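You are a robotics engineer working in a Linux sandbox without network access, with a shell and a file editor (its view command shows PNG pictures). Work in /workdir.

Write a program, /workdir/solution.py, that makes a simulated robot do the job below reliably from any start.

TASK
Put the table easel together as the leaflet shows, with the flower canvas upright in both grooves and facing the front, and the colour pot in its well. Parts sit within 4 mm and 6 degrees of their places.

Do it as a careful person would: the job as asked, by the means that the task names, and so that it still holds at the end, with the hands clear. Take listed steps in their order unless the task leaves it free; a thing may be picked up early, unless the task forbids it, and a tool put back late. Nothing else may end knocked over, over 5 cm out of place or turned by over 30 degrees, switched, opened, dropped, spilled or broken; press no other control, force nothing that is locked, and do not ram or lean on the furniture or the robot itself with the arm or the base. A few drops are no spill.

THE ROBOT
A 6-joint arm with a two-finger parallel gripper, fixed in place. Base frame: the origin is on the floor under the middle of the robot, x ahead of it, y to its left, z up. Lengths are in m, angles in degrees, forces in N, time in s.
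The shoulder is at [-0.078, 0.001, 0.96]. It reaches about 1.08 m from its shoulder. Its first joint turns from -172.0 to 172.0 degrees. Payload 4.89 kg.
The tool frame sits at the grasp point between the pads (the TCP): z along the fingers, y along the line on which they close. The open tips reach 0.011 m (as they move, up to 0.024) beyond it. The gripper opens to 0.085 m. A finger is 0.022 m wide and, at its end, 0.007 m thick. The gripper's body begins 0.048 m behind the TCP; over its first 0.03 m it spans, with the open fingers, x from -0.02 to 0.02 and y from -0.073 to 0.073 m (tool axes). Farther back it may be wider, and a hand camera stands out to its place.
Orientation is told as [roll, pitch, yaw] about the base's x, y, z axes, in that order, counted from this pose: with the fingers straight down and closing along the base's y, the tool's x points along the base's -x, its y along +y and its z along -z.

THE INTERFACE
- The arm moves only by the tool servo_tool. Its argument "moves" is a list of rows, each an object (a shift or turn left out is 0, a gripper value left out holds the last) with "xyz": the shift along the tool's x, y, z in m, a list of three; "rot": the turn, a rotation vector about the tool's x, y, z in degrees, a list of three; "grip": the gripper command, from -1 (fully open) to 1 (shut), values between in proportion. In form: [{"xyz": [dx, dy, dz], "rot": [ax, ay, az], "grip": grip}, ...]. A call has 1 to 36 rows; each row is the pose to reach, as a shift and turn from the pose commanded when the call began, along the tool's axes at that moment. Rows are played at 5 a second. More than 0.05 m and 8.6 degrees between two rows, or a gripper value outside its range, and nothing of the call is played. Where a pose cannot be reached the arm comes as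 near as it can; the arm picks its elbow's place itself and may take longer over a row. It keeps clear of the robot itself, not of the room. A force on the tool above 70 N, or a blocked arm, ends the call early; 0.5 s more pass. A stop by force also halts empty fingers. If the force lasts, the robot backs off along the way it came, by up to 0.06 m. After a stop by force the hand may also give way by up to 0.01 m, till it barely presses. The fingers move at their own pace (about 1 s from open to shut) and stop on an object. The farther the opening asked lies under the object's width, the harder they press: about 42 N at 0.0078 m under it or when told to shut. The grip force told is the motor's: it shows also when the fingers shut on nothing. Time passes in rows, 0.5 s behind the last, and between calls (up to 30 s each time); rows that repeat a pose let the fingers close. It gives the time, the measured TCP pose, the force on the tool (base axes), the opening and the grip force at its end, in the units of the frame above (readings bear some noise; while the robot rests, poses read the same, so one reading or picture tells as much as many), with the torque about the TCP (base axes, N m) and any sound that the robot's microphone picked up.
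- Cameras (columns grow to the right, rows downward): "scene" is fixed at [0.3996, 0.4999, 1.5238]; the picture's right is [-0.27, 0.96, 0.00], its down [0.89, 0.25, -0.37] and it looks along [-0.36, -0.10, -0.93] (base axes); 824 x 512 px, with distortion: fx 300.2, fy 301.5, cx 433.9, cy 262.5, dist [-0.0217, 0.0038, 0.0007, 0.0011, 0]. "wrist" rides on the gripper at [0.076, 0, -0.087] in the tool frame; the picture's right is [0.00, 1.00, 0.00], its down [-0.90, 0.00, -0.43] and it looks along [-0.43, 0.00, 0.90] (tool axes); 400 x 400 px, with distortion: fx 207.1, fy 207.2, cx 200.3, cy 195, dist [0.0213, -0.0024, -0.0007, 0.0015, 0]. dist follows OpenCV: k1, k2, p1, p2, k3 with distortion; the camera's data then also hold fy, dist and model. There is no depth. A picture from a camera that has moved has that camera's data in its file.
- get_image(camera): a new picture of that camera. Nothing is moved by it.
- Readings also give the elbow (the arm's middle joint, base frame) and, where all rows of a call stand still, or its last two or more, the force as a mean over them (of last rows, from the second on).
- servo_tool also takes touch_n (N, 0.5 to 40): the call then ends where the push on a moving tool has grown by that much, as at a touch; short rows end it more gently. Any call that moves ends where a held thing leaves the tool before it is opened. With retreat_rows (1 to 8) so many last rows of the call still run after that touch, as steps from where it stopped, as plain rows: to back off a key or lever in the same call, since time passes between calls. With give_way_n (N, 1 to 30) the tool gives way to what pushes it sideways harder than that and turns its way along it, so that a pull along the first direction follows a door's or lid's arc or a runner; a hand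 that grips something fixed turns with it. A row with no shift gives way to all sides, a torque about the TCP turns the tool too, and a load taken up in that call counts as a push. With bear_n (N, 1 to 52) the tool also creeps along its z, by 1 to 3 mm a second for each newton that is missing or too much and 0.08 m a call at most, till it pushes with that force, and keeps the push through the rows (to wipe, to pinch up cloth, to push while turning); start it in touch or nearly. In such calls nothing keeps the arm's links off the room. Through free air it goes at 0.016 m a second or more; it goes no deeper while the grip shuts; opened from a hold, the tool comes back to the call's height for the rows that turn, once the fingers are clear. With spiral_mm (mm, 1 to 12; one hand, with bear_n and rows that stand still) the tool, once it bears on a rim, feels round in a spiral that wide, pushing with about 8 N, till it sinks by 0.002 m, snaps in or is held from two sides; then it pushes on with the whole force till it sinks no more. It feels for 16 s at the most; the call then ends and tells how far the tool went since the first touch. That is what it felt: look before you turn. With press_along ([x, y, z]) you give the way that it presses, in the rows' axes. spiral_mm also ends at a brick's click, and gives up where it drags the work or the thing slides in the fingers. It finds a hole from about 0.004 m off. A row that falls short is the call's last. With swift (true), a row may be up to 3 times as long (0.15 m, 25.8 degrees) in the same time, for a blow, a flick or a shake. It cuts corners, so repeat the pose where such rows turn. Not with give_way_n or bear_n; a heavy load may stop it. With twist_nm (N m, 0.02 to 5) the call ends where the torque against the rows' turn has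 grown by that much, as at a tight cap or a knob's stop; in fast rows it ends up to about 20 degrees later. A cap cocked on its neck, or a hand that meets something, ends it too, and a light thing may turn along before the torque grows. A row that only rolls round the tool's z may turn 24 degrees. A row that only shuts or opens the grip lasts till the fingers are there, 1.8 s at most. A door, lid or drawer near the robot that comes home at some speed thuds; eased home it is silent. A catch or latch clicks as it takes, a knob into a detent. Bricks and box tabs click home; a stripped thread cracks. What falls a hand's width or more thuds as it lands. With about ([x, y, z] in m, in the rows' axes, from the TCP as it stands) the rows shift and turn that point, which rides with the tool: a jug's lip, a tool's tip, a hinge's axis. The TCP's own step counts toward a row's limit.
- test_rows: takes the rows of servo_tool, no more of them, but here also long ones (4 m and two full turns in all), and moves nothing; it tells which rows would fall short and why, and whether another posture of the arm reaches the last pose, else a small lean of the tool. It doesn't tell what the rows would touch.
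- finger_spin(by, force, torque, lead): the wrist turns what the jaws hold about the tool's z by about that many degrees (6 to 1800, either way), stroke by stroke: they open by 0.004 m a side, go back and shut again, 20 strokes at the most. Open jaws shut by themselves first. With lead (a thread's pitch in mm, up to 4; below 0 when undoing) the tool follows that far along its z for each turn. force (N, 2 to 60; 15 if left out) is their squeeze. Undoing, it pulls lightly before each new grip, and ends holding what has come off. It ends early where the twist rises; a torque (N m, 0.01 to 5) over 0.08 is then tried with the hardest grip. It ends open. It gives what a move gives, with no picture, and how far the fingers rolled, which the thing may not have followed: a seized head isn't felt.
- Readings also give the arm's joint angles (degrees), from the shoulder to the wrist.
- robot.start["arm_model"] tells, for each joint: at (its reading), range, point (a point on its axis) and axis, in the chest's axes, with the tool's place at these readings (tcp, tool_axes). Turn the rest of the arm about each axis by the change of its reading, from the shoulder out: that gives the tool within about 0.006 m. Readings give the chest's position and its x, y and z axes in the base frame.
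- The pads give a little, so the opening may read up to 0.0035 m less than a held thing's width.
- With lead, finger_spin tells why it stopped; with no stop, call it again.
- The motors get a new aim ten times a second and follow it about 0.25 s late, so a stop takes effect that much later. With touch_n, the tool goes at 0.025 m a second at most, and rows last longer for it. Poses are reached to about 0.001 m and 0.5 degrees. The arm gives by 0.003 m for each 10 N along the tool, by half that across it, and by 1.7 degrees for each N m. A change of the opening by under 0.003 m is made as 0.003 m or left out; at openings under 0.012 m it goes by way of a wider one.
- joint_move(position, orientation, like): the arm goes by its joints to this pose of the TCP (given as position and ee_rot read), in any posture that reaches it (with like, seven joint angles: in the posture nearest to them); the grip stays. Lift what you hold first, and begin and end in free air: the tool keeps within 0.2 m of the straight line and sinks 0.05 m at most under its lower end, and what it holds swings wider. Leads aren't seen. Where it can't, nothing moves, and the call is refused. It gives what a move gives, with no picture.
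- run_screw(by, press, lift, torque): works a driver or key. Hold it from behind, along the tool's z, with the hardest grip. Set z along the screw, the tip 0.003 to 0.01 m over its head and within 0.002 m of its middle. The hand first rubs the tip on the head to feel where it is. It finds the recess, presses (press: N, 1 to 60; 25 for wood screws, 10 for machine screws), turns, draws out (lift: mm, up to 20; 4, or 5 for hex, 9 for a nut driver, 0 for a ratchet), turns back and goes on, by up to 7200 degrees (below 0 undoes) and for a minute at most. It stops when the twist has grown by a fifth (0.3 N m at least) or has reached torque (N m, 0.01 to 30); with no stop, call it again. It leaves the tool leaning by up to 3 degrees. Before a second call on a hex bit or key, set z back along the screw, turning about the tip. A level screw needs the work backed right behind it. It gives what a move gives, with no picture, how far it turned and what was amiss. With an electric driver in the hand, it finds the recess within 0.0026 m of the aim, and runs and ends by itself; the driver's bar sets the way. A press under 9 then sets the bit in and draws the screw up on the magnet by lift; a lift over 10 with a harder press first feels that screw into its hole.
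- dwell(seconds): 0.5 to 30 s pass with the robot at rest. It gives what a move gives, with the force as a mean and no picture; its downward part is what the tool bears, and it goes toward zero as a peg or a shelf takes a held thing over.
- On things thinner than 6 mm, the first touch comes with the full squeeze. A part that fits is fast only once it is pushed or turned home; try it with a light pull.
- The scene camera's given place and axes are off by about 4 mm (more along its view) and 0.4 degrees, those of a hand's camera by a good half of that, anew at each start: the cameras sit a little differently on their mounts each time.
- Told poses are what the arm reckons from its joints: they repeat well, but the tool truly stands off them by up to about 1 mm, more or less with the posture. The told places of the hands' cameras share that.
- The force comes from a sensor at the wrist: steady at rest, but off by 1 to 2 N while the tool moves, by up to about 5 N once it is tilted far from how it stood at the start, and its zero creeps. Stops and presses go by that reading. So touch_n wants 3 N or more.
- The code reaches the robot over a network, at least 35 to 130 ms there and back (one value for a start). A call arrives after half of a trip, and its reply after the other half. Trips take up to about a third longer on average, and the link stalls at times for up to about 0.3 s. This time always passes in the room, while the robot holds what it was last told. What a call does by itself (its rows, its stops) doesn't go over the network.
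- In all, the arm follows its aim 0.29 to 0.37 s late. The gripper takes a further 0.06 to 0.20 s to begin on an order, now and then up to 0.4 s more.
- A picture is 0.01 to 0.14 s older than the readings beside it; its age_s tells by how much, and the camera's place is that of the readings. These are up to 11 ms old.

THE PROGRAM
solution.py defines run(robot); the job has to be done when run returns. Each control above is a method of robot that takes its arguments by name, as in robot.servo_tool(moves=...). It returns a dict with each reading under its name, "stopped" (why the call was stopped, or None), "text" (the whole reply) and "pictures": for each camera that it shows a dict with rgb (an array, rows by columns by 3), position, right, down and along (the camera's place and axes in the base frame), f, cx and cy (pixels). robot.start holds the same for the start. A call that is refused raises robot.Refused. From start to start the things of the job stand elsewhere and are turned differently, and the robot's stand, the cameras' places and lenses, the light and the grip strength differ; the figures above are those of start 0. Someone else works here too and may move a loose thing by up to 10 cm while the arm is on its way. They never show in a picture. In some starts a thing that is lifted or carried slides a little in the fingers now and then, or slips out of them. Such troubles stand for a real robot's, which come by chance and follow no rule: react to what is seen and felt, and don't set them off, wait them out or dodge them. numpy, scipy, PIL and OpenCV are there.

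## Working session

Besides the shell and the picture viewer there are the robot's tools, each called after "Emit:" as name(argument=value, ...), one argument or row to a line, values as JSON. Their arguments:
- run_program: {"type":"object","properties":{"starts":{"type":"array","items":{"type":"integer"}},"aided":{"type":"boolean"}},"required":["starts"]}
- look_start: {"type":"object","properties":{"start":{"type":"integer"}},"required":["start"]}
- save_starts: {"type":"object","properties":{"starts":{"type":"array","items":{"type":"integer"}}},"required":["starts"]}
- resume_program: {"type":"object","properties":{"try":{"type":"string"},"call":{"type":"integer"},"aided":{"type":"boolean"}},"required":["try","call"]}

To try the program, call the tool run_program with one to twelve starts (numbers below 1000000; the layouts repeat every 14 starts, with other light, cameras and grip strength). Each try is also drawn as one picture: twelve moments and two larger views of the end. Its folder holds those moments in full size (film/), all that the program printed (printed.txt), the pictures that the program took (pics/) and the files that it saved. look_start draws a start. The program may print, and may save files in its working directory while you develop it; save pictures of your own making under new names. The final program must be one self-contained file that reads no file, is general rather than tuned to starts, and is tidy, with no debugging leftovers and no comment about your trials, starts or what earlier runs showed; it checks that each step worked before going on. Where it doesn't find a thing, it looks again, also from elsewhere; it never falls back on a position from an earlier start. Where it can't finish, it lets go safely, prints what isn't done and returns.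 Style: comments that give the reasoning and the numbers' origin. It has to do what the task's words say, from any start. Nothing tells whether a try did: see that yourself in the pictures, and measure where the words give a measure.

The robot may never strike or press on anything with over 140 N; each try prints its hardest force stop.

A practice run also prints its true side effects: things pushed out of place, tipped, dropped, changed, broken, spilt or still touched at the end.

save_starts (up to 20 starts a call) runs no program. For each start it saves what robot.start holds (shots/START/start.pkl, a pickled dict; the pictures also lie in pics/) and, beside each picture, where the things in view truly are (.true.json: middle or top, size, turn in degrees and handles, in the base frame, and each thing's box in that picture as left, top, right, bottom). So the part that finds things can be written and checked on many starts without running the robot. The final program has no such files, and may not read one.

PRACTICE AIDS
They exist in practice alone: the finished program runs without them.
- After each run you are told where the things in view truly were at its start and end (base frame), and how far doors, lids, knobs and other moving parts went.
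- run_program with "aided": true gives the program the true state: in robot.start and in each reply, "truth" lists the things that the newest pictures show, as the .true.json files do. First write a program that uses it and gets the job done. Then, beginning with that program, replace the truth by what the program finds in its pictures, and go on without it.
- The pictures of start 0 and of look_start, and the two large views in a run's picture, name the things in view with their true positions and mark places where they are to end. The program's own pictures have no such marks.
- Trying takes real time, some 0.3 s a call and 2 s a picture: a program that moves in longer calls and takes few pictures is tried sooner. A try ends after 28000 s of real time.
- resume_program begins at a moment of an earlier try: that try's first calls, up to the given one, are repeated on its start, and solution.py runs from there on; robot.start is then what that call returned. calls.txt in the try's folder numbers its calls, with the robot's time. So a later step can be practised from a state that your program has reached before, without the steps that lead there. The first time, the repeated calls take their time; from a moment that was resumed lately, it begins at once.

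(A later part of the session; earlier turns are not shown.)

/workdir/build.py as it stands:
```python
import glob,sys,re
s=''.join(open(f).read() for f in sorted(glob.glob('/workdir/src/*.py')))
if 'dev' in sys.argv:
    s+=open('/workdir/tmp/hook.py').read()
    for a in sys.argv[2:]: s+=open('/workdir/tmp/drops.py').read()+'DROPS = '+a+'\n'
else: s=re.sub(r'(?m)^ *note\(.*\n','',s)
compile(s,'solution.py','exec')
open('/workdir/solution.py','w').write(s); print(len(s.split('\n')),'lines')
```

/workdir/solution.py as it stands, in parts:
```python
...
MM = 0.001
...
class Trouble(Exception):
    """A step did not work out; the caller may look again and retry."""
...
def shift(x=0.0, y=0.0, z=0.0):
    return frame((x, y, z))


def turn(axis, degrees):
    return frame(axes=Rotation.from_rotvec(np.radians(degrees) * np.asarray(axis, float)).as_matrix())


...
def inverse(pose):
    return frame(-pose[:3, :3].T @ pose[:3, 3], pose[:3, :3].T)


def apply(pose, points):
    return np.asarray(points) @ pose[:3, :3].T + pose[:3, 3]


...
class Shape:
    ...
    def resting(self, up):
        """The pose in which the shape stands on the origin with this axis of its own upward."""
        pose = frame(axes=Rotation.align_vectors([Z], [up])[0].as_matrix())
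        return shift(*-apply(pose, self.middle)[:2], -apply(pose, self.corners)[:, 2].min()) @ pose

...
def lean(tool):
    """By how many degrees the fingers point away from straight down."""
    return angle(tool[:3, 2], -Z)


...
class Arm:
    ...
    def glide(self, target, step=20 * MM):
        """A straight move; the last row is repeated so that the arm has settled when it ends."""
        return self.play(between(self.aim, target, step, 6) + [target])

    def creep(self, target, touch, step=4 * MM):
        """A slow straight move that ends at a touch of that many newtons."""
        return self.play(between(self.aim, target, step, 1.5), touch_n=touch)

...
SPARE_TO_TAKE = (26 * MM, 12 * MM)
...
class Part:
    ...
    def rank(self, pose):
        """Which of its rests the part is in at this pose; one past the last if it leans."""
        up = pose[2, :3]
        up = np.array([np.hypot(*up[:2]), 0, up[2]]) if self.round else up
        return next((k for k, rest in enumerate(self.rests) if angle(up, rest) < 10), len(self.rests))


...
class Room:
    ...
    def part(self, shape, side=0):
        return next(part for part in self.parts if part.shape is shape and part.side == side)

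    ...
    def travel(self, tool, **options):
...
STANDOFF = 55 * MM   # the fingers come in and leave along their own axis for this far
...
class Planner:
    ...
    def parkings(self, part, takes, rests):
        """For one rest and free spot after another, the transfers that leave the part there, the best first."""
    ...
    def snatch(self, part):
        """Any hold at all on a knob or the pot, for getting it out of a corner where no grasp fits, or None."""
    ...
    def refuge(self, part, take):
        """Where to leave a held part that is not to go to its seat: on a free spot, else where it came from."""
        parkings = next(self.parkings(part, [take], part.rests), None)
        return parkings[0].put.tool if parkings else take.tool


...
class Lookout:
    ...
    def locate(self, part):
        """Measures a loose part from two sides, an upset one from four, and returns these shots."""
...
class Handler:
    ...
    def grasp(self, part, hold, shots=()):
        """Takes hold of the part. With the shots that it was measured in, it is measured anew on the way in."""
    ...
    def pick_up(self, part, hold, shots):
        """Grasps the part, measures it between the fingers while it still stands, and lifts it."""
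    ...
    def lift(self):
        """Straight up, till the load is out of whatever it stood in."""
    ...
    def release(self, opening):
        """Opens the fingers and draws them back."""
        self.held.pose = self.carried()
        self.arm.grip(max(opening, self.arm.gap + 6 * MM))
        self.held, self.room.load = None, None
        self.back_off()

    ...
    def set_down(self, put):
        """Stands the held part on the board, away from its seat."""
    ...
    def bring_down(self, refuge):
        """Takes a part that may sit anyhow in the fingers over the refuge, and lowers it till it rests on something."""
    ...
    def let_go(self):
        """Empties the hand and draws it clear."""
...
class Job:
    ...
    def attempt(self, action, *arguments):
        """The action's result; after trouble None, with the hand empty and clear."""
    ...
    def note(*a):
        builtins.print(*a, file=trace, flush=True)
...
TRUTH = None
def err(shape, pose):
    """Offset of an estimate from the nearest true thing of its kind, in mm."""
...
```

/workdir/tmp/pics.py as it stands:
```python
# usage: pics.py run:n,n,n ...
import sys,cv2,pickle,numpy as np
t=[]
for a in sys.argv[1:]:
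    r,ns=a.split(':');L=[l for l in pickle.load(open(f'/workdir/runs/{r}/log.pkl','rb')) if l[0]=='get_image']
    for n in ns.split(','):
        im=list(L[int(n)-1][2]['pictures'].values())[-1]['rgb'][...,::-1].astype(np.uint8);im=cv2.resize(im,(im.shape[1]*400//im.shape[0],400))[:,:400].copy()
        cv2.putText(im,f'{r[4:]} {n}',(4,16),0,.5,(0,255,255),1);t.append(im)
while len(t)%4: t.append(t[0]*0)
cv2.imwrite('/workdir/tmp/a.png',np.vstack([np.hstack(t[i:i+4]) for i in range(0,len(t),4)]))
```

Emit:
run_program(
  starts=[113,230,247],
)

```text
start 113: the program ran to its end; ended at 648 s after 272 calls; force stops 0; side effects: none; picture: runs/029_start113/film.png
truly, at the start (base frame, m): easel post middle [0.305, 0.527, 0.834], turned 0.0 degrees; post knob middle [0.122, 0.365, 0.754], turned 95.0 degrees; easel post middle [0.235, 0.527, 0.834], turned 0.0 degrees; post knob middle [0.313, 0.616, 0.754], turned 66.0 degrees; easel ledge middle [0.254, 0.349, 0.759], turned 108.0 degrees; flower canvas middle [0.735, 0.502, 0.794], turned -90.0 degrees; clamp bar middle [0.761, 0.353, 0.759], turned -5.0 degrees; sealed colour pot middle [0.495, 0.347, 0.769], turned 0.0 degrees
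truly, at the end (base frame, m): easel post middle [0.567, 0.496, 0.84], turned -11.0 degrees; post knob middle [0.422, 0.495, 0.925], turned 135.0 degrees; easel post middle [0.422, 0.496, 0.84], turned -11.0 degrees; post knob middle [0.566, 0.496, 0.925], turned 37.0 degrees; easel ledge middle [0.494, 0.472, 0.795], turned 0.0 degrees; flower canvas middle [0.494, 0.496, 0.844], turned 0.0 degrees; clamp bar middle [0.495, 0.496, 0.893], turned 0.0 degrees; sealed colour pot middle [0.494, 0.456, 0.81], turned 60.0 degrees; easel foot middle [0.495, 0.488, 0.767], turned 0.0 degrees; easel work board middle [0.495, 0.437, 0.759], turned 0.0 degrees; painting shirt middle [0.436, 0.785, 0.776], its own corners (two of the hem, then the upper outer ends) [[0.44, 0.706, 0.745], [0.432, 0.778, 0.745], [0.534, 0.834, 0.745], [0.359, 0.73, 0.745]], the middle of its top edge [0.459, 0.869, 0.749], 21% lying open
Trouble: the ledge slipped out of the fingers.
The easel is together.

start 230: the program ran to its end; ended at 735 s after 307 calls; force stops 0; side effects: none; picture: runs/029_start230/film.png
truly, at the start (base frame, m): easel post middle [0.305, 0.577, 0.834], turned 0.0 degrees; post knob middle [0.145, 0.469, 0.752], turned 100.0 degrees; easel post middle [0.235, 0.577, 0.834], turned 0.0 degrees; post knob middle [0.3, 0.467, 0.763], turned -169.0 degrees; easel ledge middle [0.263, 0.372, 0.759], turned 173.0 degrees; flower canvas middle [0.735, 0.552, 0.794], turned -90.0 degrees; clamp bar middle [0.695, 0.397, 0.759], turned 0.0 degrees; sealed colour pot middle [0.495, 0.397, 0.769], turned 0.0 degrees; easel foot middle [0.495, 0.539, 0.767], turned 0.0 degrees; easel work board middle [0.495, 0.487, 0.759], turned 0.0 degrees
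truly, at the end (base frame, m): easel post middle [0.567, 0.547, 0.84], turned -11.0 degrees; post knob middle [0.423, 0.546, 0.925], turned 28.0 degrees; easel post middle [0.423, 0.547, 0.84], turned -13.0 degrees; post knob middle [0.567, 0.547, 0.925], turned -124.0 degrees; easel ledge middle [0.496, 0.523, 0.795], turned 0.0 degrees; flower canvas middle [0.495, 0.547, 0.844], turned 0.0 degrees; clamp bar middle [0.496, 0.547, 0.893], turned 0.0 degrees; sealed colour pot middle [0.496, 0.506, 0.81], turned 60.0 degrees; easel foot middle [0.495, 0.539, 0.767], turned 0.0 degrees; easel work board middle [0.495, 0.487, 0.759], turned 0.0 degrees; painting shirt middle [0.436, 0.835, 0.776], its own corners (two of the hem, then the upper outer ends) [[0.44, 0.756, 0.745], [0.432, 0.828, 0.745], [0.534, 0.884, 0.745], [0.359, 0.78, 0.745]], the middle of its top edge [0.459, 0.919, 0.749], 21% lying open
truly, parts that move: white kit box right front ear turns from 90 (shut) to 0 (open) degrees: -0 at the start, -0 to -0 on the way, -0 at the end; white kit box right back ear turns from 90 (shut) to 0 (open) degrees: 0 at the start, 0 to 0 on the way, 0 at the end; white kit box right lid wing turns from 90 (shut) to 0 (open) degrees: 0 at the start, 0 to 0 on the way, 0 at the end; white kit box right side turns from 90 (shut) to 0 (open) degrees: 0 at the start, 0 to 0 on the way, 0 at the end
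Trouble: the ledge did not come up.
The easel is together.

start 247: the program ran to its end; ended at 656 s after 284 calls; force stops 0; side effects: none; picture: runs/029_start247/film.png
truly, at the start (base frame, m): easel post middle [0.405, 0.627, 0.834], turned 0.0 degrees; post knob middle [0.267, 0.521, 0.763], turned -18.0 degrees; easel post middle [0.335, 0.627, 0.834], turned 0.0 degrees; post knob middle [0.487, 0.708, 0.752], turned 7.0 degrees; easel ledge middle [0.395, 0.443, 0.759], turned 0.0 degrees; flower canvas middle [0.835, 0.602, 0.794], turned -90.0 degrees; clamp bar middle [0.795, 0.447, 0.759], turned 0.0 degrees; sealed colour pot middle [0.595, 0.447, 0.769], turned 0.0 degrees
truly, at the end (base frame, m): easel post middle [0.667, 0.596, 0.84], turned -11.0 degrees; post knob middle [0.667, 0.596, 0.925], turned -49.0 degrees; easel post middle [0.523, 0.597, 0.84], turned 0.0 degrees; post knob middle [0.523, 0.596, 0.925], turned 36.0 degrees; easel ledge middle [0.595, 0.572, 0.795], turned 0.0 degrees; flower canvas middle [0.594, 0.596, 0.844], turned 0.0 degrees; clamp bar middle [0.596, 0.596, 0.893], turned 0.0 degrees; sealed colour pot middle [0.595, 0.555, 0.81], turned 62.0 degrees; easel foot middle [0.595, 0.589, 0.767], turned 0.0 degrees; easel work board middle [0.595, 0.537, 0.759], turned 0.0 degrees; painting shirt middle [0.536, 0.885, 0.776], its own corners (two of the hem, then the upper outer ends) [[0.54, 0.806, 0.745], [0.532, 0.878, 0.745], [0.634, 0.934, 0.745], [0.459, 0.83, 0.745]], the middle of its top edge [0.559, 0.969, 0.749], 21% lying open
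The easel is together.
```

```bash
cd /workdir && for r in 029_start113 029_start230 029_start247; do echo "## $r"; grep -E "=====|^direct|^stopover|^snatch|!!|SLID" runs/$r/trace.txt | cut -c1-130; done; awk '/===== mount ledge/{f=1} f' runs/029_start230/trace.txt | cut -c1-200 | head -70
```

```text
## 029_start113
===== mount right post 1
direct 0.05497906488229115 0.14175071687537766 0.29083677710634653
===== mount left post -1
direct 0.049089624784309525 0.15914095040832352 0.29068792090245266
===== mount ledge 0
direct 4.464109714462533 0.07860596209313543 0.29048691665355314
hold SLID 0.48 px still 0.13 [ 0.  -0.8  6.6 -0.1 -0.1  0. ]
!! Trouble: the ledge slipped out of the fingers.
===== mount ledge 0
===== mount canvas 0
direct 0.7492328276531772 0.237566978483041 0.29068827272900283
===== mount clamp bar 0
direct 0.12419503820954769 0.12040550581134118 0.2908340595766523
===== mount right knob 1
direct 0.8840145226445459 0.04595612146130334 0.2909361814575945
===== mount left knob -1
direct 0.8450683659679746 0.05207400897008203 0.2910851570120821
hold SLID 0.84 px still -0.03 [-1.7 -0.1  9.   0.3  0.7 -0.1]
===== mount colour pot 0
direct 1.7499804397124255 0.05838340449117659 0.2911014970713878
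!! The easel is together.
## 029_start230
===== mount right post 1
direct 0.07982378113998508 0.33914111986966095 0.2337599278379649
===== mount left post -1
direct 0.07653609563262419 0.39822714076248517 0.23359923651780573
===== mount ledge 0
direct 5.03652853224579 0.1860234843841496 0.23341914585134083
!! Trouble: the ledge did not come up.
===== mount ledge 0
direct 5.02265891762575 0.19938480193126593 0.23334596223246676
===== mount canvas 0
direct 0.7394988753390371 0.06919224514402254 0.23332303513891103
hold SLID 0.12 px still 0.85 [-0.6 -0.1 -2.   0.4 -1.1  0.2]
===== correct canvas 0
===== mount clamp bar 0
direct 0.16708191768958153 0.12654212593752318 0.23329764867372838
hold SLID 0.23 px still 0.82 [-0.1  0.1  2.6  0.3  0.2 -0.1]
===== mount right knob 1
direct 0.8680461136498433 0.031418458720015405 0.2332597947650427
===== mount left knob -1
direct 9.939415002690463 44.95108758082447 45.21925012887065
===== mount colour pot 0
direct 1.7484275453312357 0.0613028925773561 0.23331773555169072
!! The easel is together.
## 029_start247
===== mount right post 1
direct 0.03159571228898318 0.06913293870829364 0.2860596596934973
===== mount left post -1
direct 0.02863400011720821 0.12672318392910634 0.28646907959466256
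===== mount ledge 0
direct 4.33556954953604 0.040114273988412594 0.286712778291519
===== mount canvas 0
stopover 4.952923039920122 29.922500071801494 30.015904839059857 0
direct 0.1097424083632201 0.1021207076115856 0.28687747912883454
===== mount clamp bar 0
direct 0.13699004535234155 0.09710173415956186 0.2870023865167164
hold SLID 0.33 px still 0.74 [ 0.1 -0.2  2.8  0.8  0.1 -0.1]
===== mount right knob 1
direct 0.7985467377984052 0.4074807059370657 0.2871728675531954
===== mount left knob -1
stopover 4.219779964466717 15.022760044079035 0.05410765916264433 0
direct 8.924523804761936 45.001443695774896 45.262333462748074
===== mount colour pot 0
direct 1.7492426591479222 0.06409909102220365 0.28745809628564467
hold SLID 0.33 px still 0.48 [-0.5 -0.1  2.9 -0.1 -0.8 -0.1]
!! The easel is together.
===== mount ledge 0
   #74 servo t=159.3 n=24  p=[0.2265, 0.3656, 0.9453] r=[-0.1, -15.0, 6.0] F=[-0.4, 0.5, -0.4] gap=0.0853  
   #75 picture 30
   #76 servo t=164.8 n=22  p=[0.2883, 0.3445, 0.9452] r=[0.0, -14.8, 131.3] F=[0.7, -0.3, -0.5] gap=0.0853  
   #77 picture 31
judge ledge [85.8 87. ] [91.  97.7] at [262.5 370.3 759.6] tilt 0.2 yaw 173.3
judge ledge [59.1 51. ] [76.4 75. ] at [298.2 366.  759.8] tilt 0.2 yaw 173.2
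judge ledge [60.7 52.8] [79.6 80. ] at [292.1 366.7 760.1] tilt 0.2 yaw 173.3
judge ledge [85.6 87.2] [91.  97.7] at [262.5 370.3 759.6] tilt 0.2 yaw 173.3
judge ledge [85.7 87. ] [91.1 97.7] at [262.5 370.3 759.7] tilt 0.2 yaw 173.3
judge ledge [78.7 65.8] [91.6 98.4] at [258.1 370.6 760.3] tilt 0.2 yaw 173.4
judge ledge [52.  52.3] [74.2 80.2] at [221.9 375.  759.6] tilt 0.2 yaw 173.4
judge clamp bar [95.3] [93.1] at [697.1 395.8 759.4] tilt 0.0 yaw 0.1
judge right knob [90.6 82. ] [ 99.1 100. ] at [299.7 465.9 762.4] tilt 0.0 yaw 0.0
judge left knob [90.5 80.6] [93.7 99.7] at [145.  467.9 752.2] tilt 90.0 yaw 17.1
judge colour pot [86.2] [97.4] at [496.3 395.8 768.8] tilt 0.0 yaw 0.0
direct 5.03652853224579 0.1860234843841496 0.23341914585134083
   #78 servo t=168.1 n=1 grip p=[0.2882, 0.3444, 0.9451] r=[0.0, -14.8, 131.2] F=[0.8, -0.4, -0.3] gap=0.0853  
   #79 servo t=170.6 n=9  p=[0.262, 0.3702, 0.8218] r=[-0.2, -0.4, 173.2] F=[-0.6, 0.0, -0.7] gap=0.0853  
   #80 picture 32
judge ledge [88.1] [95.6] at [262.7 370.6 759.8] tilt 0.2 yaw 173.3
judge ledge [82.6 86.4 83.9] [91.2 97.7 95.7] at [262.6 370.4 759.5] tilt 0.2 yaw 173.3
   #81 servo t=172.1 n=2  p=[0.262, 0.3703, 0.8219] r=[-0.2, -0.4, 173.1] F=[-0.6, -0.2, -0.7] gap=0.0853  
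   #82 servo t=175.8 n=15 {'touch_n': 5} p=[0.2622, 0.3705, 0.7646] r=[-0.2, -0.4, 173.1] F=[0.4, 0.4, -0.2] gap=0.0853  
   #83 picture 33
judge ledge [88.1] [96.2] at [262.6 370.8 759.6] tilt 0.6 yaw 173.3
   #84 servo t=177.9 n=1 grip p=[0.2622, 0.3705, 0.7647] r=[-0.2, -0.4, 173.1] F=[0.0, 0.3, 0.0] gap=0.076  
   #85 picture 34
truth at [262.6 370.5 759.9] tilt 0.4 yaw 173.1
judge ledge [85.4] [95.8] at [0.4 0.2 5.1] tilt 179.7 yaw 179.9
truth2 at [262.5 370.2 759.6] tilt 0.4 yaw 173.2
   #86 servo t=180.0 n=7 {'touch_n': 10} p=[0.2622, 0.3704, 0.7896] r=[-0.3, -0.3, 173.1] F=[-0.4, 0.5, 0.0] gap=0.0577 stopped in row 7: the held thing left the tool; the commanded pose is  
!! Trouble: the ledge did not come up.
   #87 servo t=180.9 n=1 grip p=[0.2623, 0.3705, 0.7901] r=[-0.2, -0.3, 173.1] F=[-0.1, 0.2, 1.0] gap=0.0059  
   #88 servo t=184.1 n=7 {'touch_n': 10} p=[0.262, 0.3703, 0.8018] r=[-0.3, -0.3, 173.1] F=[0.0, 0.2, 0.4] gap=0.0 stopped in row 4: the held thing left the tool; the commanded pose is  
   #89 servo t=185.0 n=1 grip p=[0.2621, 0.3704, 0.802] r=[-0.3, -0.3, 173.1] F=[-0.1, 0.2, 0.0] gap=0.0  
   #90 servo t=185.9 n=1 grip p=[0.2621, 0.3704, 0.8019] r=[-0.3, -0.3, 173.1] F=[-0.3, 0.2, -0.3] gap=0.0  
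   #91 servo t=189.8 n=15  p=[0.2263, 0.4863, 1.0734] r=[0.0, -0.1, 90.3] F=[-0.3, 0.2, 0.0] gap=0.0  
   #92 servo t=191.8 n=1 grip p=[0.2263, 0.4863, 1.0734] r=[0.0, -0.1, 90.3] F=[-0.2, 0.2, 0.3] gap=0.0853  
   #93 picture 35
   #94 servo t=194.3 n=8  p=[0.4969, 0.486, 1.0733] r=[0.0, -0.2, 90.3] F=[-0.4, 0.1, 0.2] gap=0.0853  
   #95 picture 36
   #96 servo t=196.5 n=7  p=[0.7368, 0.4862, 1.0728] r=[0.0, -0.2, 90.3] F=[0.0, 0.6, -0.3] gap=0.0853  
   #97 picture 37
judge canvas [96.  96.7] [94.2 99.4] at [735.1 551.7 794. ] tilt 0.0 yaw -90.0
judge clamp bar [94.  91.9] [95.3 92.1] at [695.1 395.9 759. ] tilt 0.1 yaw -0.1
judge right knob [86.9 82.7] [98.3 99.9] at [300.1 465.9 762.5] tilt 0.0 yaw 0.0
judge left knob [87.4 82.8] [97.3 99.8] at [145.8 467.5 752.1] tilt 90.0 yaw 18.7
judge colour pot [79.7 95.4 78.7] [99.5 98.2 97.8] at [494.9 396.2 769.2] tilt 0.0 yaw 0.0
judge ledge [88.7 80.7] [90.1 95.9] at [264.1 384.5 759.5] tilt 0.1 yaw 173.1
judge ledge [88.2 81.7] [90. 96.] at [264.1 384.4 760. ] tilt 0.5 yaw 173.0
judge ledge [23.5] [29.2] at [-59.9 343.7 750.1] tilt 0.0 yaw -46.3
judge ledge [20.9] [83.1] at [-74.  337.7 764.8] tilt 5.1 yaw -58.0
judge ledge [38.6 45.2 37.4] [0.2 0.  0. ] at [489.6 522.2 806.7] tilt 25.8 yaw 0.1
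judge ledge [81.5 52.3] [89.4 85.5] at [273.  366.4 798.3] tilt 94.6 yaw -178.6
judge ledge [76.7 51.5] [88.1 83.1] at [278.5 366.1 800.6] tilt 94.4 yaw -178.0
judge ledge [56.5 44.7] [89.2 95.6] at [276.6 372.3 795.7] tilt 87.6 yaw 179.3
judge ledge [52.9 68.2] [84. 92.] at [264.  366.8 793. ] tilt 96.6 yaw -6.5
judge ledge [62.4 74.9] [88.  95.9] at [260.9 366.5 786.6] tilt 79.8 yaw 173.1
judge ledge [45.2 52.1] [85.2 75.3] at [293.4 365.7 802.4] tilt 91.4 yaw 179.5
judge ledge [75.1 58.8] [86.8 90.7] at [269.5 363.9 785.8] tilt 84.4 yaw 173.3
judge ledge [60.2 68.9] [90.1 95.1] at [260.3 370.8 785.6] tilt 116.4 yaw -6.3
judge ledge [56.1 69.1] [85.8 94.2] at [271.  369.9 788.1] tilt 116.4 yaw -6.6
judge ledge [56.1 47.1] [91.2 87.5] at [259.6 387.3 793. ] tilt 54.8 yaw -175.1
judge ledge [72.5 58.7] [88.1 91.4] at [276.  357.8 778.3] tilt 99.1 yaw -178.9
judge ledge [91.8 79.5] [91.3 95. ] at [263.7 383.6 753.8] tilt 171.2 yaw -7.3
judge ledge [59.1 56.4] [80.3 99.6] at [278.6 368.  782.9] tilt 93.9 yaw -179.3
judge ledge [51.5 56.1] [79.2 90.7] at [275.8 389.6 803.9] tilt 52.2 yaw -175.4
judge ledge [52.8 72.8] [ 77.7 100. ] at [287.4 365.1 792. ] tilt 99.0 yaw -175.6
judge ledge [57.6 72.6] [90.5 94.9] at [259.  370.5 783.2] tilt 116.3 yaw -6.4
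```

```bash
cd /workdir && for r in runs/02[4-9]_start*; do echo "$(basename $r): $(grep -E '^!!' $r/trace.txt | sed 's/!! //; s/Trouble: //' | cut -c1-60 | uniq -c | sed 's/^ *1 //; s/^ *//' | tr '\n' '|')"; done; cat tmp/drops.py
```

```text
024_start106: The easel is together.|
024_start107: 2 the canvas is not to be found.|4 found no place to look from.|Not done: the easel lacks its canvas, right knob, left knob,|
024_start108: The easel is together.|
024_start109: The easel is together.|
024_start110: the left knob does not sit in the fingers as it should.|The easel is together.|
024_start111: the ledge slipped out of the fingers.|the fingers met something on their way to the right post.|the easel is no longer to be seen.|Giving up: the easel is no longer to be seen.|Not done: the easel lacks its right post, ledge, canvas, cla|
024_start112: The easel is together.|
024_start113: the right knob is no longer where it was.|the right post sits off its place, where the fingers can't g|Not done: the right knob sits off its place.|
024_start114: The easel is together.|
024_start115: The easel is together.|
028_start111: The easel is together.|
028_start113: the clamp bar is no longer where it was.|stopped in row 4: the held thing left the tool; the commande|5 no grasp gets the right knob to its seat.|Not done: the easel lacks its right knob, left knob, colour |
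028_start212: the right post would not go into its seat.|The easel is together.|
028_start219: the ledge is no longer where it was.|The easel is together.|
028_start225: The easel is together.|
028_start229: the left knob is no longer where it was.|The easel is together.|
028_start230: stopped in row 20: the held thing left the tool; the command|5 no grasp gets the left knob to its seat.|Not done: the easel lacks its left knob, colour pot.|
028_start232: The easel is together.|
028_start236: the fingers met something on their way to the clamp bar.|The easel is together.|
028_start240: The easel is together.|
028_start247: stopped in row 8: the held thing left the tool; the commande|the left knob is no longer where it was.|5 no grasp gets the left knob to its seat.|Not done: the easel lacks its left knob, colour pot.|
028_start255: The easel is together.|
029_start113: the ledge slipped out of the fingers.|The easel is together.|
029_start230: the ledge did not come up.|The easel is together.|
029_start247: The easel is together.|


# Practice only: each part is let fall on its way, and where it lands is noted.
def _drops():
    import random
    plain = Handler.carry
    state = {"rng": None, "n": collections.Counter()}
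    def carry(self, part, put):
        arm, room = self.arm, self.room
        rng = state["rng"] = state["rng"] or random.Random(str(arm.robot.start["position"]))
        if state["n"][part] >= DROPS.get(part.name, 0):
            return plain(self, part, put)
        state["n"][part] += 1
        hover = shift(z=10 * MM) @ self.way_in(part)[0] @ self.spin(part, put) @ inverse(self.in_hand)
        here = arm.aim
        lowest = max(min(here[2, 3], hover[2, 3]), room.board[2, 3] + 50 * MM + here[2, 3] - room.body(here)[:, 2].min())
        rows = room.route(here, hover, lowest)
        k = rng.randrange(1, len(rows) + 1)
        rows = rows + rows[-1:] * 3
        if k > 30:
            arm.play(rows[:k - 30]); rows, k = rows[k - 30:], 30
        moves = [{"xyz": s[:3].tolist(), "rot": np.degrees(s[3:]).tolist()} for s in (untwist(inverse(arm.aim) @ p) for p in rows[:k + 3])]
        for m in moves[k:]:
            m["grip"] = float(np.clip(1 - 2 * (arm.gap + 0.008) / FULL_OPENING, -1, 1))
        arm._servo(moves); arm.aim = arm.tool
        note("DROP", part.name, "row", k, "of", len(rows) - 3, "at", apply(inverse(room.foot.pose) @ self.carried(), part.shape.middle) * 1000)
        arm.grip(0)
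        arm.robot.dwell(seconds=2)
        arm.robot.get_image(camera="scene")
        for t in TRUTH or []:
            if t["name"].split()[-1] == part.name.split()[-1]:
                note("LANDED", t["name"], apply(inverse(room.foot.pose), t["centre"]) * 1000, "tilt", t.get("tilt"), "yaw", t.get("yaw"))
        raise Trouble("dropped")
    Handler.carry = carry
_drops()
```

```bash
cd /workdir && cat > tmp/plant.py <<'E'


# Practice only: a knob or the pot is laid in a corner, and fetched out again.
def _plant():
    plain = Job.mount
    def truth(job, part, tag):
        job.arm.robot.get_image(camera="scene")
        for t in TRUTH or []:
            if t["name"].split()[-1] == part.name.split()[-1] and t["centre"][2] < 0.85:
                note(tag, t["name"], apply(inverse(job.room.board), t["centre"]) * 1000, "tilt", t.get("tilt"), "yaw", t.get("yaw"))
    def plant(job, part, x, y, yaw):
        room, pl, h = job.room, job.planner, job.handler
        shots = job.lookout.locate(part)
        if part.rank(part.pose) != 1:
            takes = [t for g in part.grasps if (t := pl.take(part, g, part.pose))]
            takes.sort(key=lambda t: t.grasp.cost + t.cost)
            tr = next(pl.parkings(part, takes, [X]))[0]
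            h.pick_up(part, tr.take, shots); h.set_down(tr.put)
            shots = job.lookout.locate(part)
        here = part.pose
        z = 0 if abs(x) < 330 and abs(y) < 150 else -9
        part.pose = room.board @ shift(x * MM, y * MM, (z + 1) * MM) @ turn(Z, yaw) @ part.shape.resting(X)
        there = pl.snatch(part)
        part.pose = here
        if not there:
            raise Trouble("no way to plant")
        take = pl.hold(part, there.grasp, here, 40 * MM, SPARE_TO_TAKE)
        if not take:
            raise Trouble("no take to plant")
        h.grasp(part, take); h.lift()
        job.arm.glide(shift(z=0.02) @ job.arm.aim)
        room.travel(there.tool @ shift(z=-STANDOFF))
        job.arm.creep(there.tool, 3.5)
        h.release(there.opening)
        truth(job, part, "PLANTED")
    def mount(job, part):
        while PLANTS.get(part.name):
            spot = PLANTS[part.name].pop(0)
            note("PLANT", spot)
            def both():
                plant(job, part, *spot)
                job.lookout.locate(part)
                hold = job.planner.snatch(part)
                if not hold:
                    raise Trouble("no snatch")
                note("snatch", hold.cost, lean(hold.tool), hold.grasp.width, hold.opening, hold.grasp.skew, err(part.shape, part.pose))
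                job.handler.grasp(part, hold)
                note("SHUT", job.arm.gap)
                job.handler.bring_down(job.planner.refuge(part, hold))
                job.handler.let_go()
                truth(job, part, "FETCHED")
            job.attempt(both)
        return plain(job, part)
    Job.mount = mount
_plant()
E
python3 build.py dev && cat tmp/plant.py >> solution.py && echo 'PLANTS = {"left knob": [(-28,196,0),(-151,200,10),(40,192,40),(-139,54,110),(-138,95,90),(0,114,0)], "colour pot": [(0,190,0),(-137,30,90),(20,-22,30)]}' >> solution.py && python3 -c "compile(open('solution.py').read(),'s','exec')"
```

```text
2103 lines
```

Emit:
run_program(
  starts=[20,23],
  aided=true,
)

```text
start 20: the program ran to its end; ended at 1262 s after 462 calls; force stops 0; side effects: none; picture: runs/030_start20/film.png
truly, at the start (base frame, m): easel post middle [0.305, 0.577, 0.834], turned 0.0 degrees; post knob middle [0.144, 0.469, 0.752], turned 100.0 degrees; easel post middle [0.235, 0.577, 0.834], turned 0.0 degrees; post knob middle [0.3, 0.467, 0.763], turned -169.0 degrees; easel ledge middle [0.263, 0.372, 0.759], turned 173.0 degrees; flower canvas middle [0.735, 0.552, 0.794], turned -90.0 degrees; clamp bar middle [0.695, 0.397, 0.759], turned 0.0 degrees; sealed colour pot middle [0.495, 0.397, 0.769], turned 0.0 degrees
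truly, at the end (base frame, m): easel post middle [0.567, 0.547, 0.84], turned -12.0 degrees; post knob middle [0.422, 0.547, 0.925], turned -96.0 degrees; easel post middle [0.423, 0.547, 0.84], turned 11.0 degrees; post knob middle [0.567, 0.546, 0.925], turned -139.0 degrees; easel ledge middle [0.494, 0.522, 0.795], turned 0.0 degrees; flower canvas middle [0.495, 0.546, 0.844], turned 0.0 degrees; clamp bar middle [0.496, 0.546, 0.893], turned 0.0 degrees; sealed colour pot middle [0.495, 0.506, 0.81], turned 33.0 degrees; easel foot middle [0.495, 0.54, 0.767], turned 0.0 degrees; easel work board middle [0.495, 0.487, 0.759], turned 0.0 degrees; painting shirt middle [0.436, 0.835, 0.776], its own corners (two of the hem, then the upper outer ends) [[0.44, 0.756, 0.745], [0.432, 0.828, 0.745], [0.534, 0.884, 0.745], [0.359, 0.78, 0.745]], the middle of its top edge [0.459, 0.919, 0.749], 21% lying open; washing tub middle [0.445, 0.832, 0.782], turned 0.0 degrees
truly, parts that move: white kit box right back ear turns from 90 (shut) to 0 (open) degrees: 0 at the start, 0 to 0 on the way, 0 at the end; white kit box right front ear turns from 90 (shut) to 0 (open) degrees: -0 at the start, -0 to -0 on the way, -0 at the end; white kit box right side turns from 90 (shut) to 0 (open) degrees: 0 at the start, 0 to 0 on the way, 0 at the end; white kit box right lid wing turns from 90 (shut) to 0 (open) degrees: 0 at the start, 0 to 0 on the way, 0 at the end; white kit box back wall turns from 90 (shut) to 0 (open) degrees: -0 at the start, -0 to -0 on the way, -0 at the end; white kit box lid turns from 90 (shut) to 0 (open) degrees: 0 at the start, 0 to 0 on the way, 0 at the end
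Trouble: no take to plant.
Trouble: no take to plant.
Trouble: no take to plant.
Trouble: no take to plant.
Trouble: no take to plant.
Trouble: no take to plant.
Trouble: no take to plant.
The easel is together.

start 23: the program ran to its end; ended at 947 s after 372 calls; force stops 0; side effects: none; picture: runs/030_start23/film.png
truly, at the start (base frame, m): easel post middle [0.405, 0.627, 0.834], turned 0.0 degrees; post knob middle [0.267, 0.521, 0.763], turned -18.0 degrees; easel post middle [0.335, 0.627, 0.834], turned 0.0 degrees; post knob middle [0.487, 0.708, 0.752], turned 7.0 degrees; easel ledge middle [0.395, 0.443, 0.759], turned 0.0 degrees; flower canvas middle [0.835, 0.602, 0.794], turned -90.0 degrees; clamp bar middle [0.795, 0.447, 0.759], turned 0.0 degrees; sealed colour pot middle [0.595, 0.447, 0.769], turned 0.0 degrees; easel work board middle [0.595, 0.537, 0.759], turned 0.0 degrees; easel foot middle [0.595, 0.589, 0.767], turned 0.0 degrees
truly, at the end (base frame, m): easel post middle [0.667, 0.597, 0.84], turned 1.0 degrees; post knob middle [0.667, 0.596, 0.925], turned -18.0 degrees; easel post middle [0.523, 0.597, 0.84], turned -15.0 degrees; post knob middle [0.523, 0.597, 0.925], turned 64.0 degrees; easel ledge middle [0.595, 0.572, 0.795], turned 0.0 degrees; flower canvas middle [0.594, 0.597, 0.844], turned 0.0 degrees; clamp bar middle [0.596, 0.596, 0.893], turned 0.0 degrees; sealed colour pot middle [0.594, 0.556, 0.81], turned 60.0 degrees; easel foot middle [0.595, 0.589, 0.767], turned 0.0 degrees; easel work board middle [0.595, 0.537, 0.759], turned 0.0 degrees; painting shirt middle [0.536, 0.885, 0.776], its own corners (two of the hem, then the upper outer ends) [[0.54, 0.806, 0.745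], [0.532, 0.878, 0.745], [0.634, 0.934, 0.745], [0.459, 0.83, 0.745]], the middle of its top edge [0.559, 0.969, 0.749], 21% lying open; washing tub middle [0.545, 0.882, 0.782], turned 0.0 degrees
Trouble: the clamp bar is no longer where it was.
Trouble: no take to plant.
Trouble: no take to plant.
Trouble: no take to plant.
Trouble: no take to plant.
Trouble: no take to plant.
Trouble: no take to plant.
Trouble: the colour pot is no longer where it was.
Trouble: the colour pot is no longer where it was.
Trouble: the colour pot is no longer where it was.
The easel is together.
```

```bash
cd /workdir && for r in 030_start20 030_start23; do echo "## $r"; grep -E "=====|^direct|^stopover|^snatch|!!|SLID|PLANT|FETCH|SHUT" runs/$r/trace.txt | cut -c1-170 | awk '/knob -1/{f=1} f'; done; awk '/===== mount colour pot/{f=1} f' runs/030_start23/trace.txt | cut -c1-170 | grep -B12 -m2 "no longer"
```

```text
## 030_start20
===== mount left knob -1
PLANT (-28, 196, 0)
!! Trouble: no take to plant.
PLANT (-151, 200, 10)
!! Trouble: no take to plant.
PLANT (40, 192, 40)
!! Trouble: no take to plant.
PLANT (-139, 54, 110)
!! Trouble: no take to plant.
PLANT (-138, 95, 90)
!! Trouble: no take to plant.
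PLANT (0, 114, 0)
PLANTED post knob [  0.  116.6  12.7] tilt 90 yaw 90.0
snatch 1.3430705874621447 14.999999999999996 0.026452586102890824 0.038452586102890825 0 at [497.7 602.8 760.1] tilt 90.0 yaw 42.6 ERR [ 1.7 -0.2 -0.9] true tilt 90 yaw 9
SHUT 0.028
FETCHED post knob [-50.1 -50.4  12.7] tilt 90 yaw -150.0
direct 15.933199184933754 44.97241447896663 45.266737009289194
===== mount colour pot 0
PLANT (0, 190, 0)
PLANTED sealed colour pot [ -1.  190.6   7.8] tilt 90 yaw 90.0
snatch 0.08081985506179724 0.0 0.03939578121884369 0.051395781218843695 0 at [496.5 676.7 755.5] tilt 89.9 yaw -90.8 ERR [ 1.5 -0.3 -0.5] true tilt 90 yaw 90.0
SHUT 0.0395
FETCHED sealed colour pot [ -1.  197.6   7.8] tilt 90 yaw 86.0
PLANT (-137, 30, 90)
!! Trouble: no take to plant.
PLANT (20, -22, 30)
!! Trouble: no take to plant.
snatch 4.879994752885098 0.0 0.04108794778546026 0.05308794778546026 0
snatch 4.285313365631619 0.0 0.03909294663111913 0.05109294663111913 0
stopover 0.6594629208934772 0.12008840453860933 0.045105982306801906 0
direct 11.274887887763963 44.85307827391456 45.31007520531289
!! The easel is together.
## 030_start23
===== mount left knob -1
PLANT (-28, 196, 0)
!! Trouble: no take to plant.
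PLANT (-151, 200, 10)
!! Trouble: no take to plant.
PLANT (40, 192, 40)
!! Trouble: no take to plant.
PLANT (-139, 54, 110)
!! Trouble: no take to plant.
PLANT (-138, 95, 90)
!! Trouble: no take to plant.
PLANT (0, 114, 0)
!! Trouble: no take to plant.
stopover 4.93269757307027 15.049231300758217 0.043939814354272404 0
direct 8.921804883185114 45.005416288102026 45.15240243506183
===== mount colour pot 0
PLANT (0, 190, 0)
!! Trouble: the colour pot is no longer where it was.
PLANT (-137, 30, 90)
!! Trouble: the colour pot is no longer where it was.
PLANT (20, -22, 30)
!! Trouble: the colour pot is no longer where it was.
direct 2.4305391395506093 0.10822451443010815 0.17806752696115663
!! The easel is together.
   #302 servo t=749.8 n=15  p=[0.5979, 0.4486, 0.881] r=[0.1, -15.2, 79.5] F=[0.1, 0.2, -0.6] gap=0.0853  
   #303 picture 111
judge colour pot [87.9 84. ] [ 98. 100.] at [595.3 446.8 768.9] tilt 0.0 yaw -0.1 ERR [ 0.3 -0.2 -0.1] true tilt 0 yaw 0.0
   #304 servo t=752.8 n=1 grip p=[0.5979, 0.4486, 0.881] r=[0.1, -15.2, 79.4] F=[0.2, 0.1, -0.7] gap=0.0573  
   #305 servo t=756.5 n=15  p=[0.5508, 0.4205, 0.8208] r=[-0.2, -44.8, 30.1] F=[-0.2, 1.2, 0.1] gap=0.0573  
   #306 picture 112
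judge colour pot [87.5] [85.7] at [595.5 447.  769.4] tilt 0.6 yaw -0.1 ERR [ 0.5 -0.   0.4] true tilt 0 yaw 0.0
judge colour pot [88.  81.1 82. ] [ 98.  100.   86.5] at [595.2 446.8 769.3] tilt 0.1 yaw -0.1 ERR [ 0.2 -0.2  0.3] true tilt 0 yaw 0.0
   #307 servo t=758.0 n=2  p=[0.5508, 0.4205, 0.8208] r=[-0.2, -44.8, 30.1] F=[-0.4, 1.5, 0.0] gap=0.0573  
   #308 servo t=761.5 n=14 {'touch_n': 5} p=[0.5845, 0.4404, 0.7828] r=[-0.2, -44.8, 30.1] F=[-0.9, 0.9, 0.6] gap=0.0573  
   #309 picture 113
judge colour pot [76.6] [32.4] at [595.3 446.7 770. ] tilt 0.4 yaw -0.1 ERR [ 0.3 -0.3  1. ] true tilt 0 yaw 0.0
!! Trouble: the colour pot is no longer where it was.
--
judge colour pot [63.6 70.3 65.8 68.9] [69.2 77.7 80.4 71.2] at [595.4 446.  767.8] tilt 180.0 yaw 98.6 ERR [ 0.4 -1.  -1.2] true tilt 0 yaw 0.0
judge colour pot [66.8 71.1 74.3 70.6] [57.2 57.1 86.5 76.5] at [594.7 447.7 767. ] tilt 173.4 yaw 98.6 ERR [-0.3  0.7 -2. ] true tilt 0 yaw 0.0
   #320 servo t=801.1 n=1 grip p=[0.5921, 0.4478, 0.8814] r=[-0.2, -14.9, 170.1] F=[-1.3, -0.4, -0.1] gap=0.0573  
   #321 servo t=807.5 n=28  p=[0.5505, 0.421, 0.8216] r=[0.1, -44.9, 29.7] F=[-0.4, 1.5, 0.1] gap=0.0573  
   #322 picture 118
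judge colour pot [84.5] [87.8] at [595.6 447.  769.5] tilt 0.3 yaw -0.1 ERR [0.6 0.  0.5] true tilt 0 yaw 0.0
judge colour pot [85.3 85.5 84.2 84.  75.5] [ 99.3  99.8 100.   99.6  89.5] at [595.3 446.8 769.4] tilt 0.1 yaw -0.1 ERR [ 0.3 -0.2  0.4] true tilt 0 yaw 0.0
judge colour pot [85.9 85.5 85.1 83.4 78.4] [ 99.4  99.8 100.   99.6  89. ] at [595.3 446.9 769.5] tilt 0.7 yaw -0.1 ERR [ 0.3 -0.1  0.5] true tilt 0 yaw 0.0
   #323 servo t=809.2 n=2  p=[0.5504, 0.421, 0.8215] r=[0.1, -44.8, 29.7] F=[-0.7, 1.7, 0.3] gap=0.0573  
   #324 servo t=812.8 n=14 {'touch_n': 5} p=[0.584, 0.4403, 0.7821] r=[0.1, -44.8, 29.7] F=[-0.5, 1.3, 0.6] gap=0.0573  
   #325 picture 119
judge colour pot [77.] [30.2] at [595.3 446.8 769.2] tilt 0.3 yaw -0.1 ERR [ 0.3 -0.2  0.2] true tilt 0 yaw 0.0
!! Trouble: the colour pot is no longer where it was.
```

```bash
cd /workdir && awk '/^SHUT 0.0395/{f=1} f' runs/030_start20/trace.txt | grep -v "^judge" | cut -c1-190 | awk '/^stopover/{exit} 1' | grep -v picture; python3 tmp/pics.py 030_start23:112,113,118,119
```

```text
SHUT 0.0395
   #337 servo t=865.7 n=22 {'touch_n': 10} p=[0.4961, 0.6716, 0.8483] r=[0.2, 0.0, 90.1] F=[0.6, 0.2, 0.1] gap=0.0 stopped in row 21: the held thing left the tool; the commanded pose is 
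   #338 servo t=866.6 n=1 grip p=[0.4961, 0.6717, 0.8483] r=[0.3, 0.1, 90.1] F=[0.8, 0.4, 0.3] gap=0.0  
   #339 servo t=867.5 n=1 grip p=[0.4961, 0.6717, 0.8483] r=[0.3, 0.1, 90.1] F=[0.9, 0.3, 0.2] gap=0.0  
   #340 servo t=870.5 n=11 {'touch_n': 15} p=[0.496, 0.6715, 0.9034] r=[0.2, 0.0, 90.1] F=[1.0, 0.0, 0.1] gap=0.0  
FETCHED sealed colour pot [ -1.  197.6   7.8] tilt 90 yaw 86.0
PLANT (-137, 30, 90)
   #342 servo t=873.3 n=10  p=[0.2261, 0.4893, 1.0683] r=[0.2, 0.0, 90.1] F=[1.1, 0.5, -0.2] gap=0.0  
   #343 servo t=875.4 n=1 grip p=[0.2262, 0.4894, 1.0683] r=[0.3, 0.1, 90.1] F=[1.3, 0.4, 0.0] gap=0.0848  
   #345 servo t=877.7 n=7  p=[0.4959, 0.489, 1.0693] r=[0.0, 0.0, 90.1] F=[0.7, 0.0, 0.1] gap=0.0848  
   #347 servo t=879.9 n=7  p=[0.7362, 0.4893, 1.0693] r=[0.0, 0.0, 90.1] F=[0.9, -0.1, 0.2] gap=0.0848  
   #349 servo t=894.6 n=19  p=[0.4973, 0.6845, 0.8706] r=[-0.1, -14.9, -12.5] F=[0.0, 0.2, 0.4] gap=0.0848  
   #351 servo t=897.1 n=7  p=[0.4972, 0.6846, 0.8705] r=[0.2, -15.0, 17.6] F=[0.0, 0.4, -0.4] gap=0.0848  
   #353 servo t=902.7 n=22  p=[0.4937, 0.6849, 0.871] r=[0.0, -14.8, 142.5] F=[1.4, 0.0, 0.3] gap=0.0848  
   #355 servo t=904.6 n=4  p=[0.4938, 0.6842, 0.8707] r=[-0.1, -14.8, 157.3] F=[1.4, 0.3, 0.8] gap=0.0848  
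!! Trouble: no take to plant.
PLANT (20, -22, 30)
   #357 servo t=922.6 n=28  p=[0.4977, 0.6834, 0.8706] r=[0.2, -15.0, -12.7] F=[0.2, 0.0, 0.0] gap=0.0848  
   #359 servo t=925.1 n=7  p=[0.4978, 0.6835, 0.8709] r=[0.1, -14.8, 17.4] F=[0.1, 0.5, -0.5] gap=0.0848  
   #361 servo t=930.8 n=22  p=[0.4947, 0.6837, 0.8709] r=[0.1, -15.2, 142.3] F=[1.3, 0.2, 0.3] gap=0.0848  
   #363 servo t=932.7 n=4  p=[0.4944, 0.6833, 0.8708] r=[-0.1, -14.9, 157.6] F=[1.2, 0.1, 0.6] gap=0.0848  
!! Trouble: no take to plant.
   #365 servo t=952.6 n=28  p=[0.4974, 0.6831, 0.8709] r=[-0.2, -14.9, -12.6] F=[0.1, 0.1, -0.1] gap=0.0848  
   #367 servo t=955.1 n=7  p=[0.4977, 0.6841, 0.8708] r=[-0.2, -15.1, 17.6] F=[0.0, 0.2, -0.1] gap=0.0848  
   #369 servo t=960.7 n=22  p=[0.4944, 0.6842, 0.8707] r=[0.0, -14.8, 142.6] F=[1.4, 0.3, 0.2] gap=0.0848  
   #371 servo t=962.7 n=4  p=[0.4942, 0.683, 0.8705] r=[-0.1, -14.8, 157.4] F=[1.6, 0.7, 0.4] gap=0.0848  
snatch 4.879994752885098 0.0 0.04108794778546026 0.05308794778546026 0
   #373 servo t=984.8 n=1 grip p=[0.4942, 0.683, 0.8705] r=[-0.1, -14.8, 157.4] F=[1.7, 0.5, 0.4] gap=0.0527  
   #374 servo t=988.3 n=14  p=[0.4957, 0.6785, 0.825] r=[0.1, -0.1, 90.0] F=[1.4, -0.1, 0.6] gap=0.0527  
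   #375 servo t=991.8 n=14 {'touch_n': 5} p=[0.4959, 0.6786, 0.7697] r=[0.1, 0.0, 90.0] F=[0.8, -0.3, 0.9] gap=0.0527  
   #377 servo t=993.3 n=1 grip p=[0.496, 0.6787, 0.7701] r=[0.1, -0.1, 90.0] F=[0.9, 0.0, 1.3] gap=0.0395  
   #378 servo t=998.4 n=24 {'touch_n': 10} p=[0.4958, 0.6785, 0.8493] r=[0.1, -0.1, 90.0] F=[1.3, 0.0, 0.3] gap=0.0 stopped in row 21: the held thing left the tool; the commanded pose is 
   #379 servo t=999.3 n=1 grip p=[0.4957, 0.6785, 0.8495] r=[0.1, -0.1, 90.0] F=[1.2, 0.0, -0.2] gap=0.0  
   #380 servo t=1000.2 n=1 grip p=[0.4957, 0.6784, 0.8495] r=[0.1, -0.1, 90.0] F=[1.4, 0.1, -0.1] gap=0.0  
   #381 servo t=1003.1 n=11 {'touch_n': 15} p=[0.4954, 0.6783, 0.9042] r=[0.1, -0.1, 90.0] F=[1.4, 0.1, -0.2] gap=0.0  
   #382 servo t=1005.9 n=10  p=[0.2257, 0.4891, 1.0683] r=[0.1, -0.1, 90.0] F=[1.5, -0.1, 0.4] gap=0.0  
   #383 servo t=1008.0 n=1 grip p=[0.2258, 0.4892, 1.0688] r=[0.1, -0.1, 90.0] F=[1.3, 0.1, 0.6] gap=0.0848  
   #385 servo t=1010.3 n=7  p=[0.496, 0.4893, 1.0694] r=[0.2, 0.0, 90.0] F=[0.5, -0.2, 0.5] gap=0.0848  
   #387 servo t=1012.6 n=7  p=[0.7358, 0.4893, 1.0697] r=[0.2, 0.0, 90.0] F=[0.6, 0.1, 0.7] gap=0.0848  
   #389 servo t=1027.3 n=19  p=[0.4964, 0.6824, 0.8715] r=[0.0, -15.2, -12.6] F=[0.1, 0.0, 0.5] gap=0.0848  
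   #391 servo t=1029.7 n=7  p=[0.4965, 0.6828, 0.872] r=[0.0, -15.0, 17.6] F=[0.3, 0.2, -0.1] gap=0.0848  
   #393 servo t=1033.6 n=14  p=[0.4911, 0.7131, 0.8672] r=[0.1, -0.2, 97.4] F=[0.9, 0.0, 0.4] gap=0.0848  
   #395 servo t=1036.8 n=11  p=[0.4933, 0.6823, 0.8722] r=[-0.1, -14.9, 157.6] F=[1.7, 0.1, 0.1] gap=0.0848  
snatch 4.285313365631619 0.0 0.03909294663111913 0.05109294663111913 0
   #397 servo t=1056.9 n=1 grip p=[0.4933, 0.6823, 0.8721] r=[0.0, -14.9, 157.6] F=[1.5, -0.1, 0.2] gap=0.0508  
   #398 servo t=1060.5 n=14  p=[0.4954, 0.6773, 0.8246] r=[-0.1, 0.0, 90.1] F=[1.0, 0.0, 0.5] gap=0.0508  
   #399 servo t=1064.0 n=14 {'touch_n': 5} p=[0.4956, 0.6775, 0.7697] r=[-0.1, 0.0, 90.1] F=[1.2, 0.1, 0.4] gap=0.0508  
   #401 servo t=1066.1 n=1 grip p=[0.4956, 0.6776, 0.7701] r=[-0.1, 0.0, 90.1] F=[1.4, -0.1, 0.4] gap=0.0395  
   #402 servo t=1072.3 n=24 {'touch_n': 10} p=[0.4955, 0.6774, 0.8653] r=[-0.1, 0.0, 90.1] F=[0.8, -0.2, -0.6] gap=0.0395  
   #403 servo t=1095.8 n=23 {'touch_n': 6} p=[0.4441, 0.4331, 0.812] r=[0.0, 4.0, 60.1] F=[0.9, -0.4, 0.0] gap=0.0395  
   #404 servo t=1096.7 n=1 grip p=[0.4441, 0.4331, 0.8121] r=[0.0, 4.0, 60.1] F=[1.0, -0.4, 0.1] gap=0.0395  
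   #405 servo t=1103.2 n=36 {'touch_n': 3.5} p=[0.4441, 0.4333, 0.7808] r=[0.0, 4.0, 60.1] F=[1.6, -0.4, 0.8] gap=0.0395 stopped in row 29: the force on the tool changed by as much as was as
   #406 servo t=1104.1 n=1 grip p=[0.4441, 0.4333, 0.7808] r=[0.0, 4.0, 60.1] F=[1.6, -0.2, 0.6] gap=0.0395  
   #407 servo t=1105.2 n=1 grip p=[0.4441, 0.4333, 0.7808] r=[0.0, 4.0, 60.1] F=[1.5, -0.5, 0.8] gap=0.0515  
   #408 servo t=1108.2 n=11 {'touch_n': 15} p=[0.446, 0.436, 0.8363] r=[-0.1, 3.9, 60.1] F=[1.1, 0.1, 0.1] gap=0.0515  
   #409 servo t=1115.8 n=31  p=[0.445, 0.4349, 0.8815] r=[0.0, -15.0, -111.4] F=[1.8, -0.3, 0.7] gap=0.0515  
   #410 servo t=1117.3 n=1 grip p=[0.445, 0.4349, 0.8815] r=[0.0, -15.0, -111.4] F=[2.0, -0.2, 0.6] gap=0.0853  
   #412 servo t=1124.3 n=29  p=[0.4467, 0.4375, 0.8813] r=[-0.1, -15.0, 38.2] F=[-0.1, 0.3, -0.3] gap=0.0853  
   #414 servo t=1127.3 n=10  p=[0.4457, 0.4385, 0.8809] r=[-0.1, -15.0, 88.6] F=[0.2, 0.3, -0.3] gap=0.0853  
   #416 servo t=1130.6 n=11  p=[0.4444, 0.4371, 0.8813] r=[0.2, -15.1, 148.5] F=[1.9, 0.3, 0.8] gap=0.0853  
```

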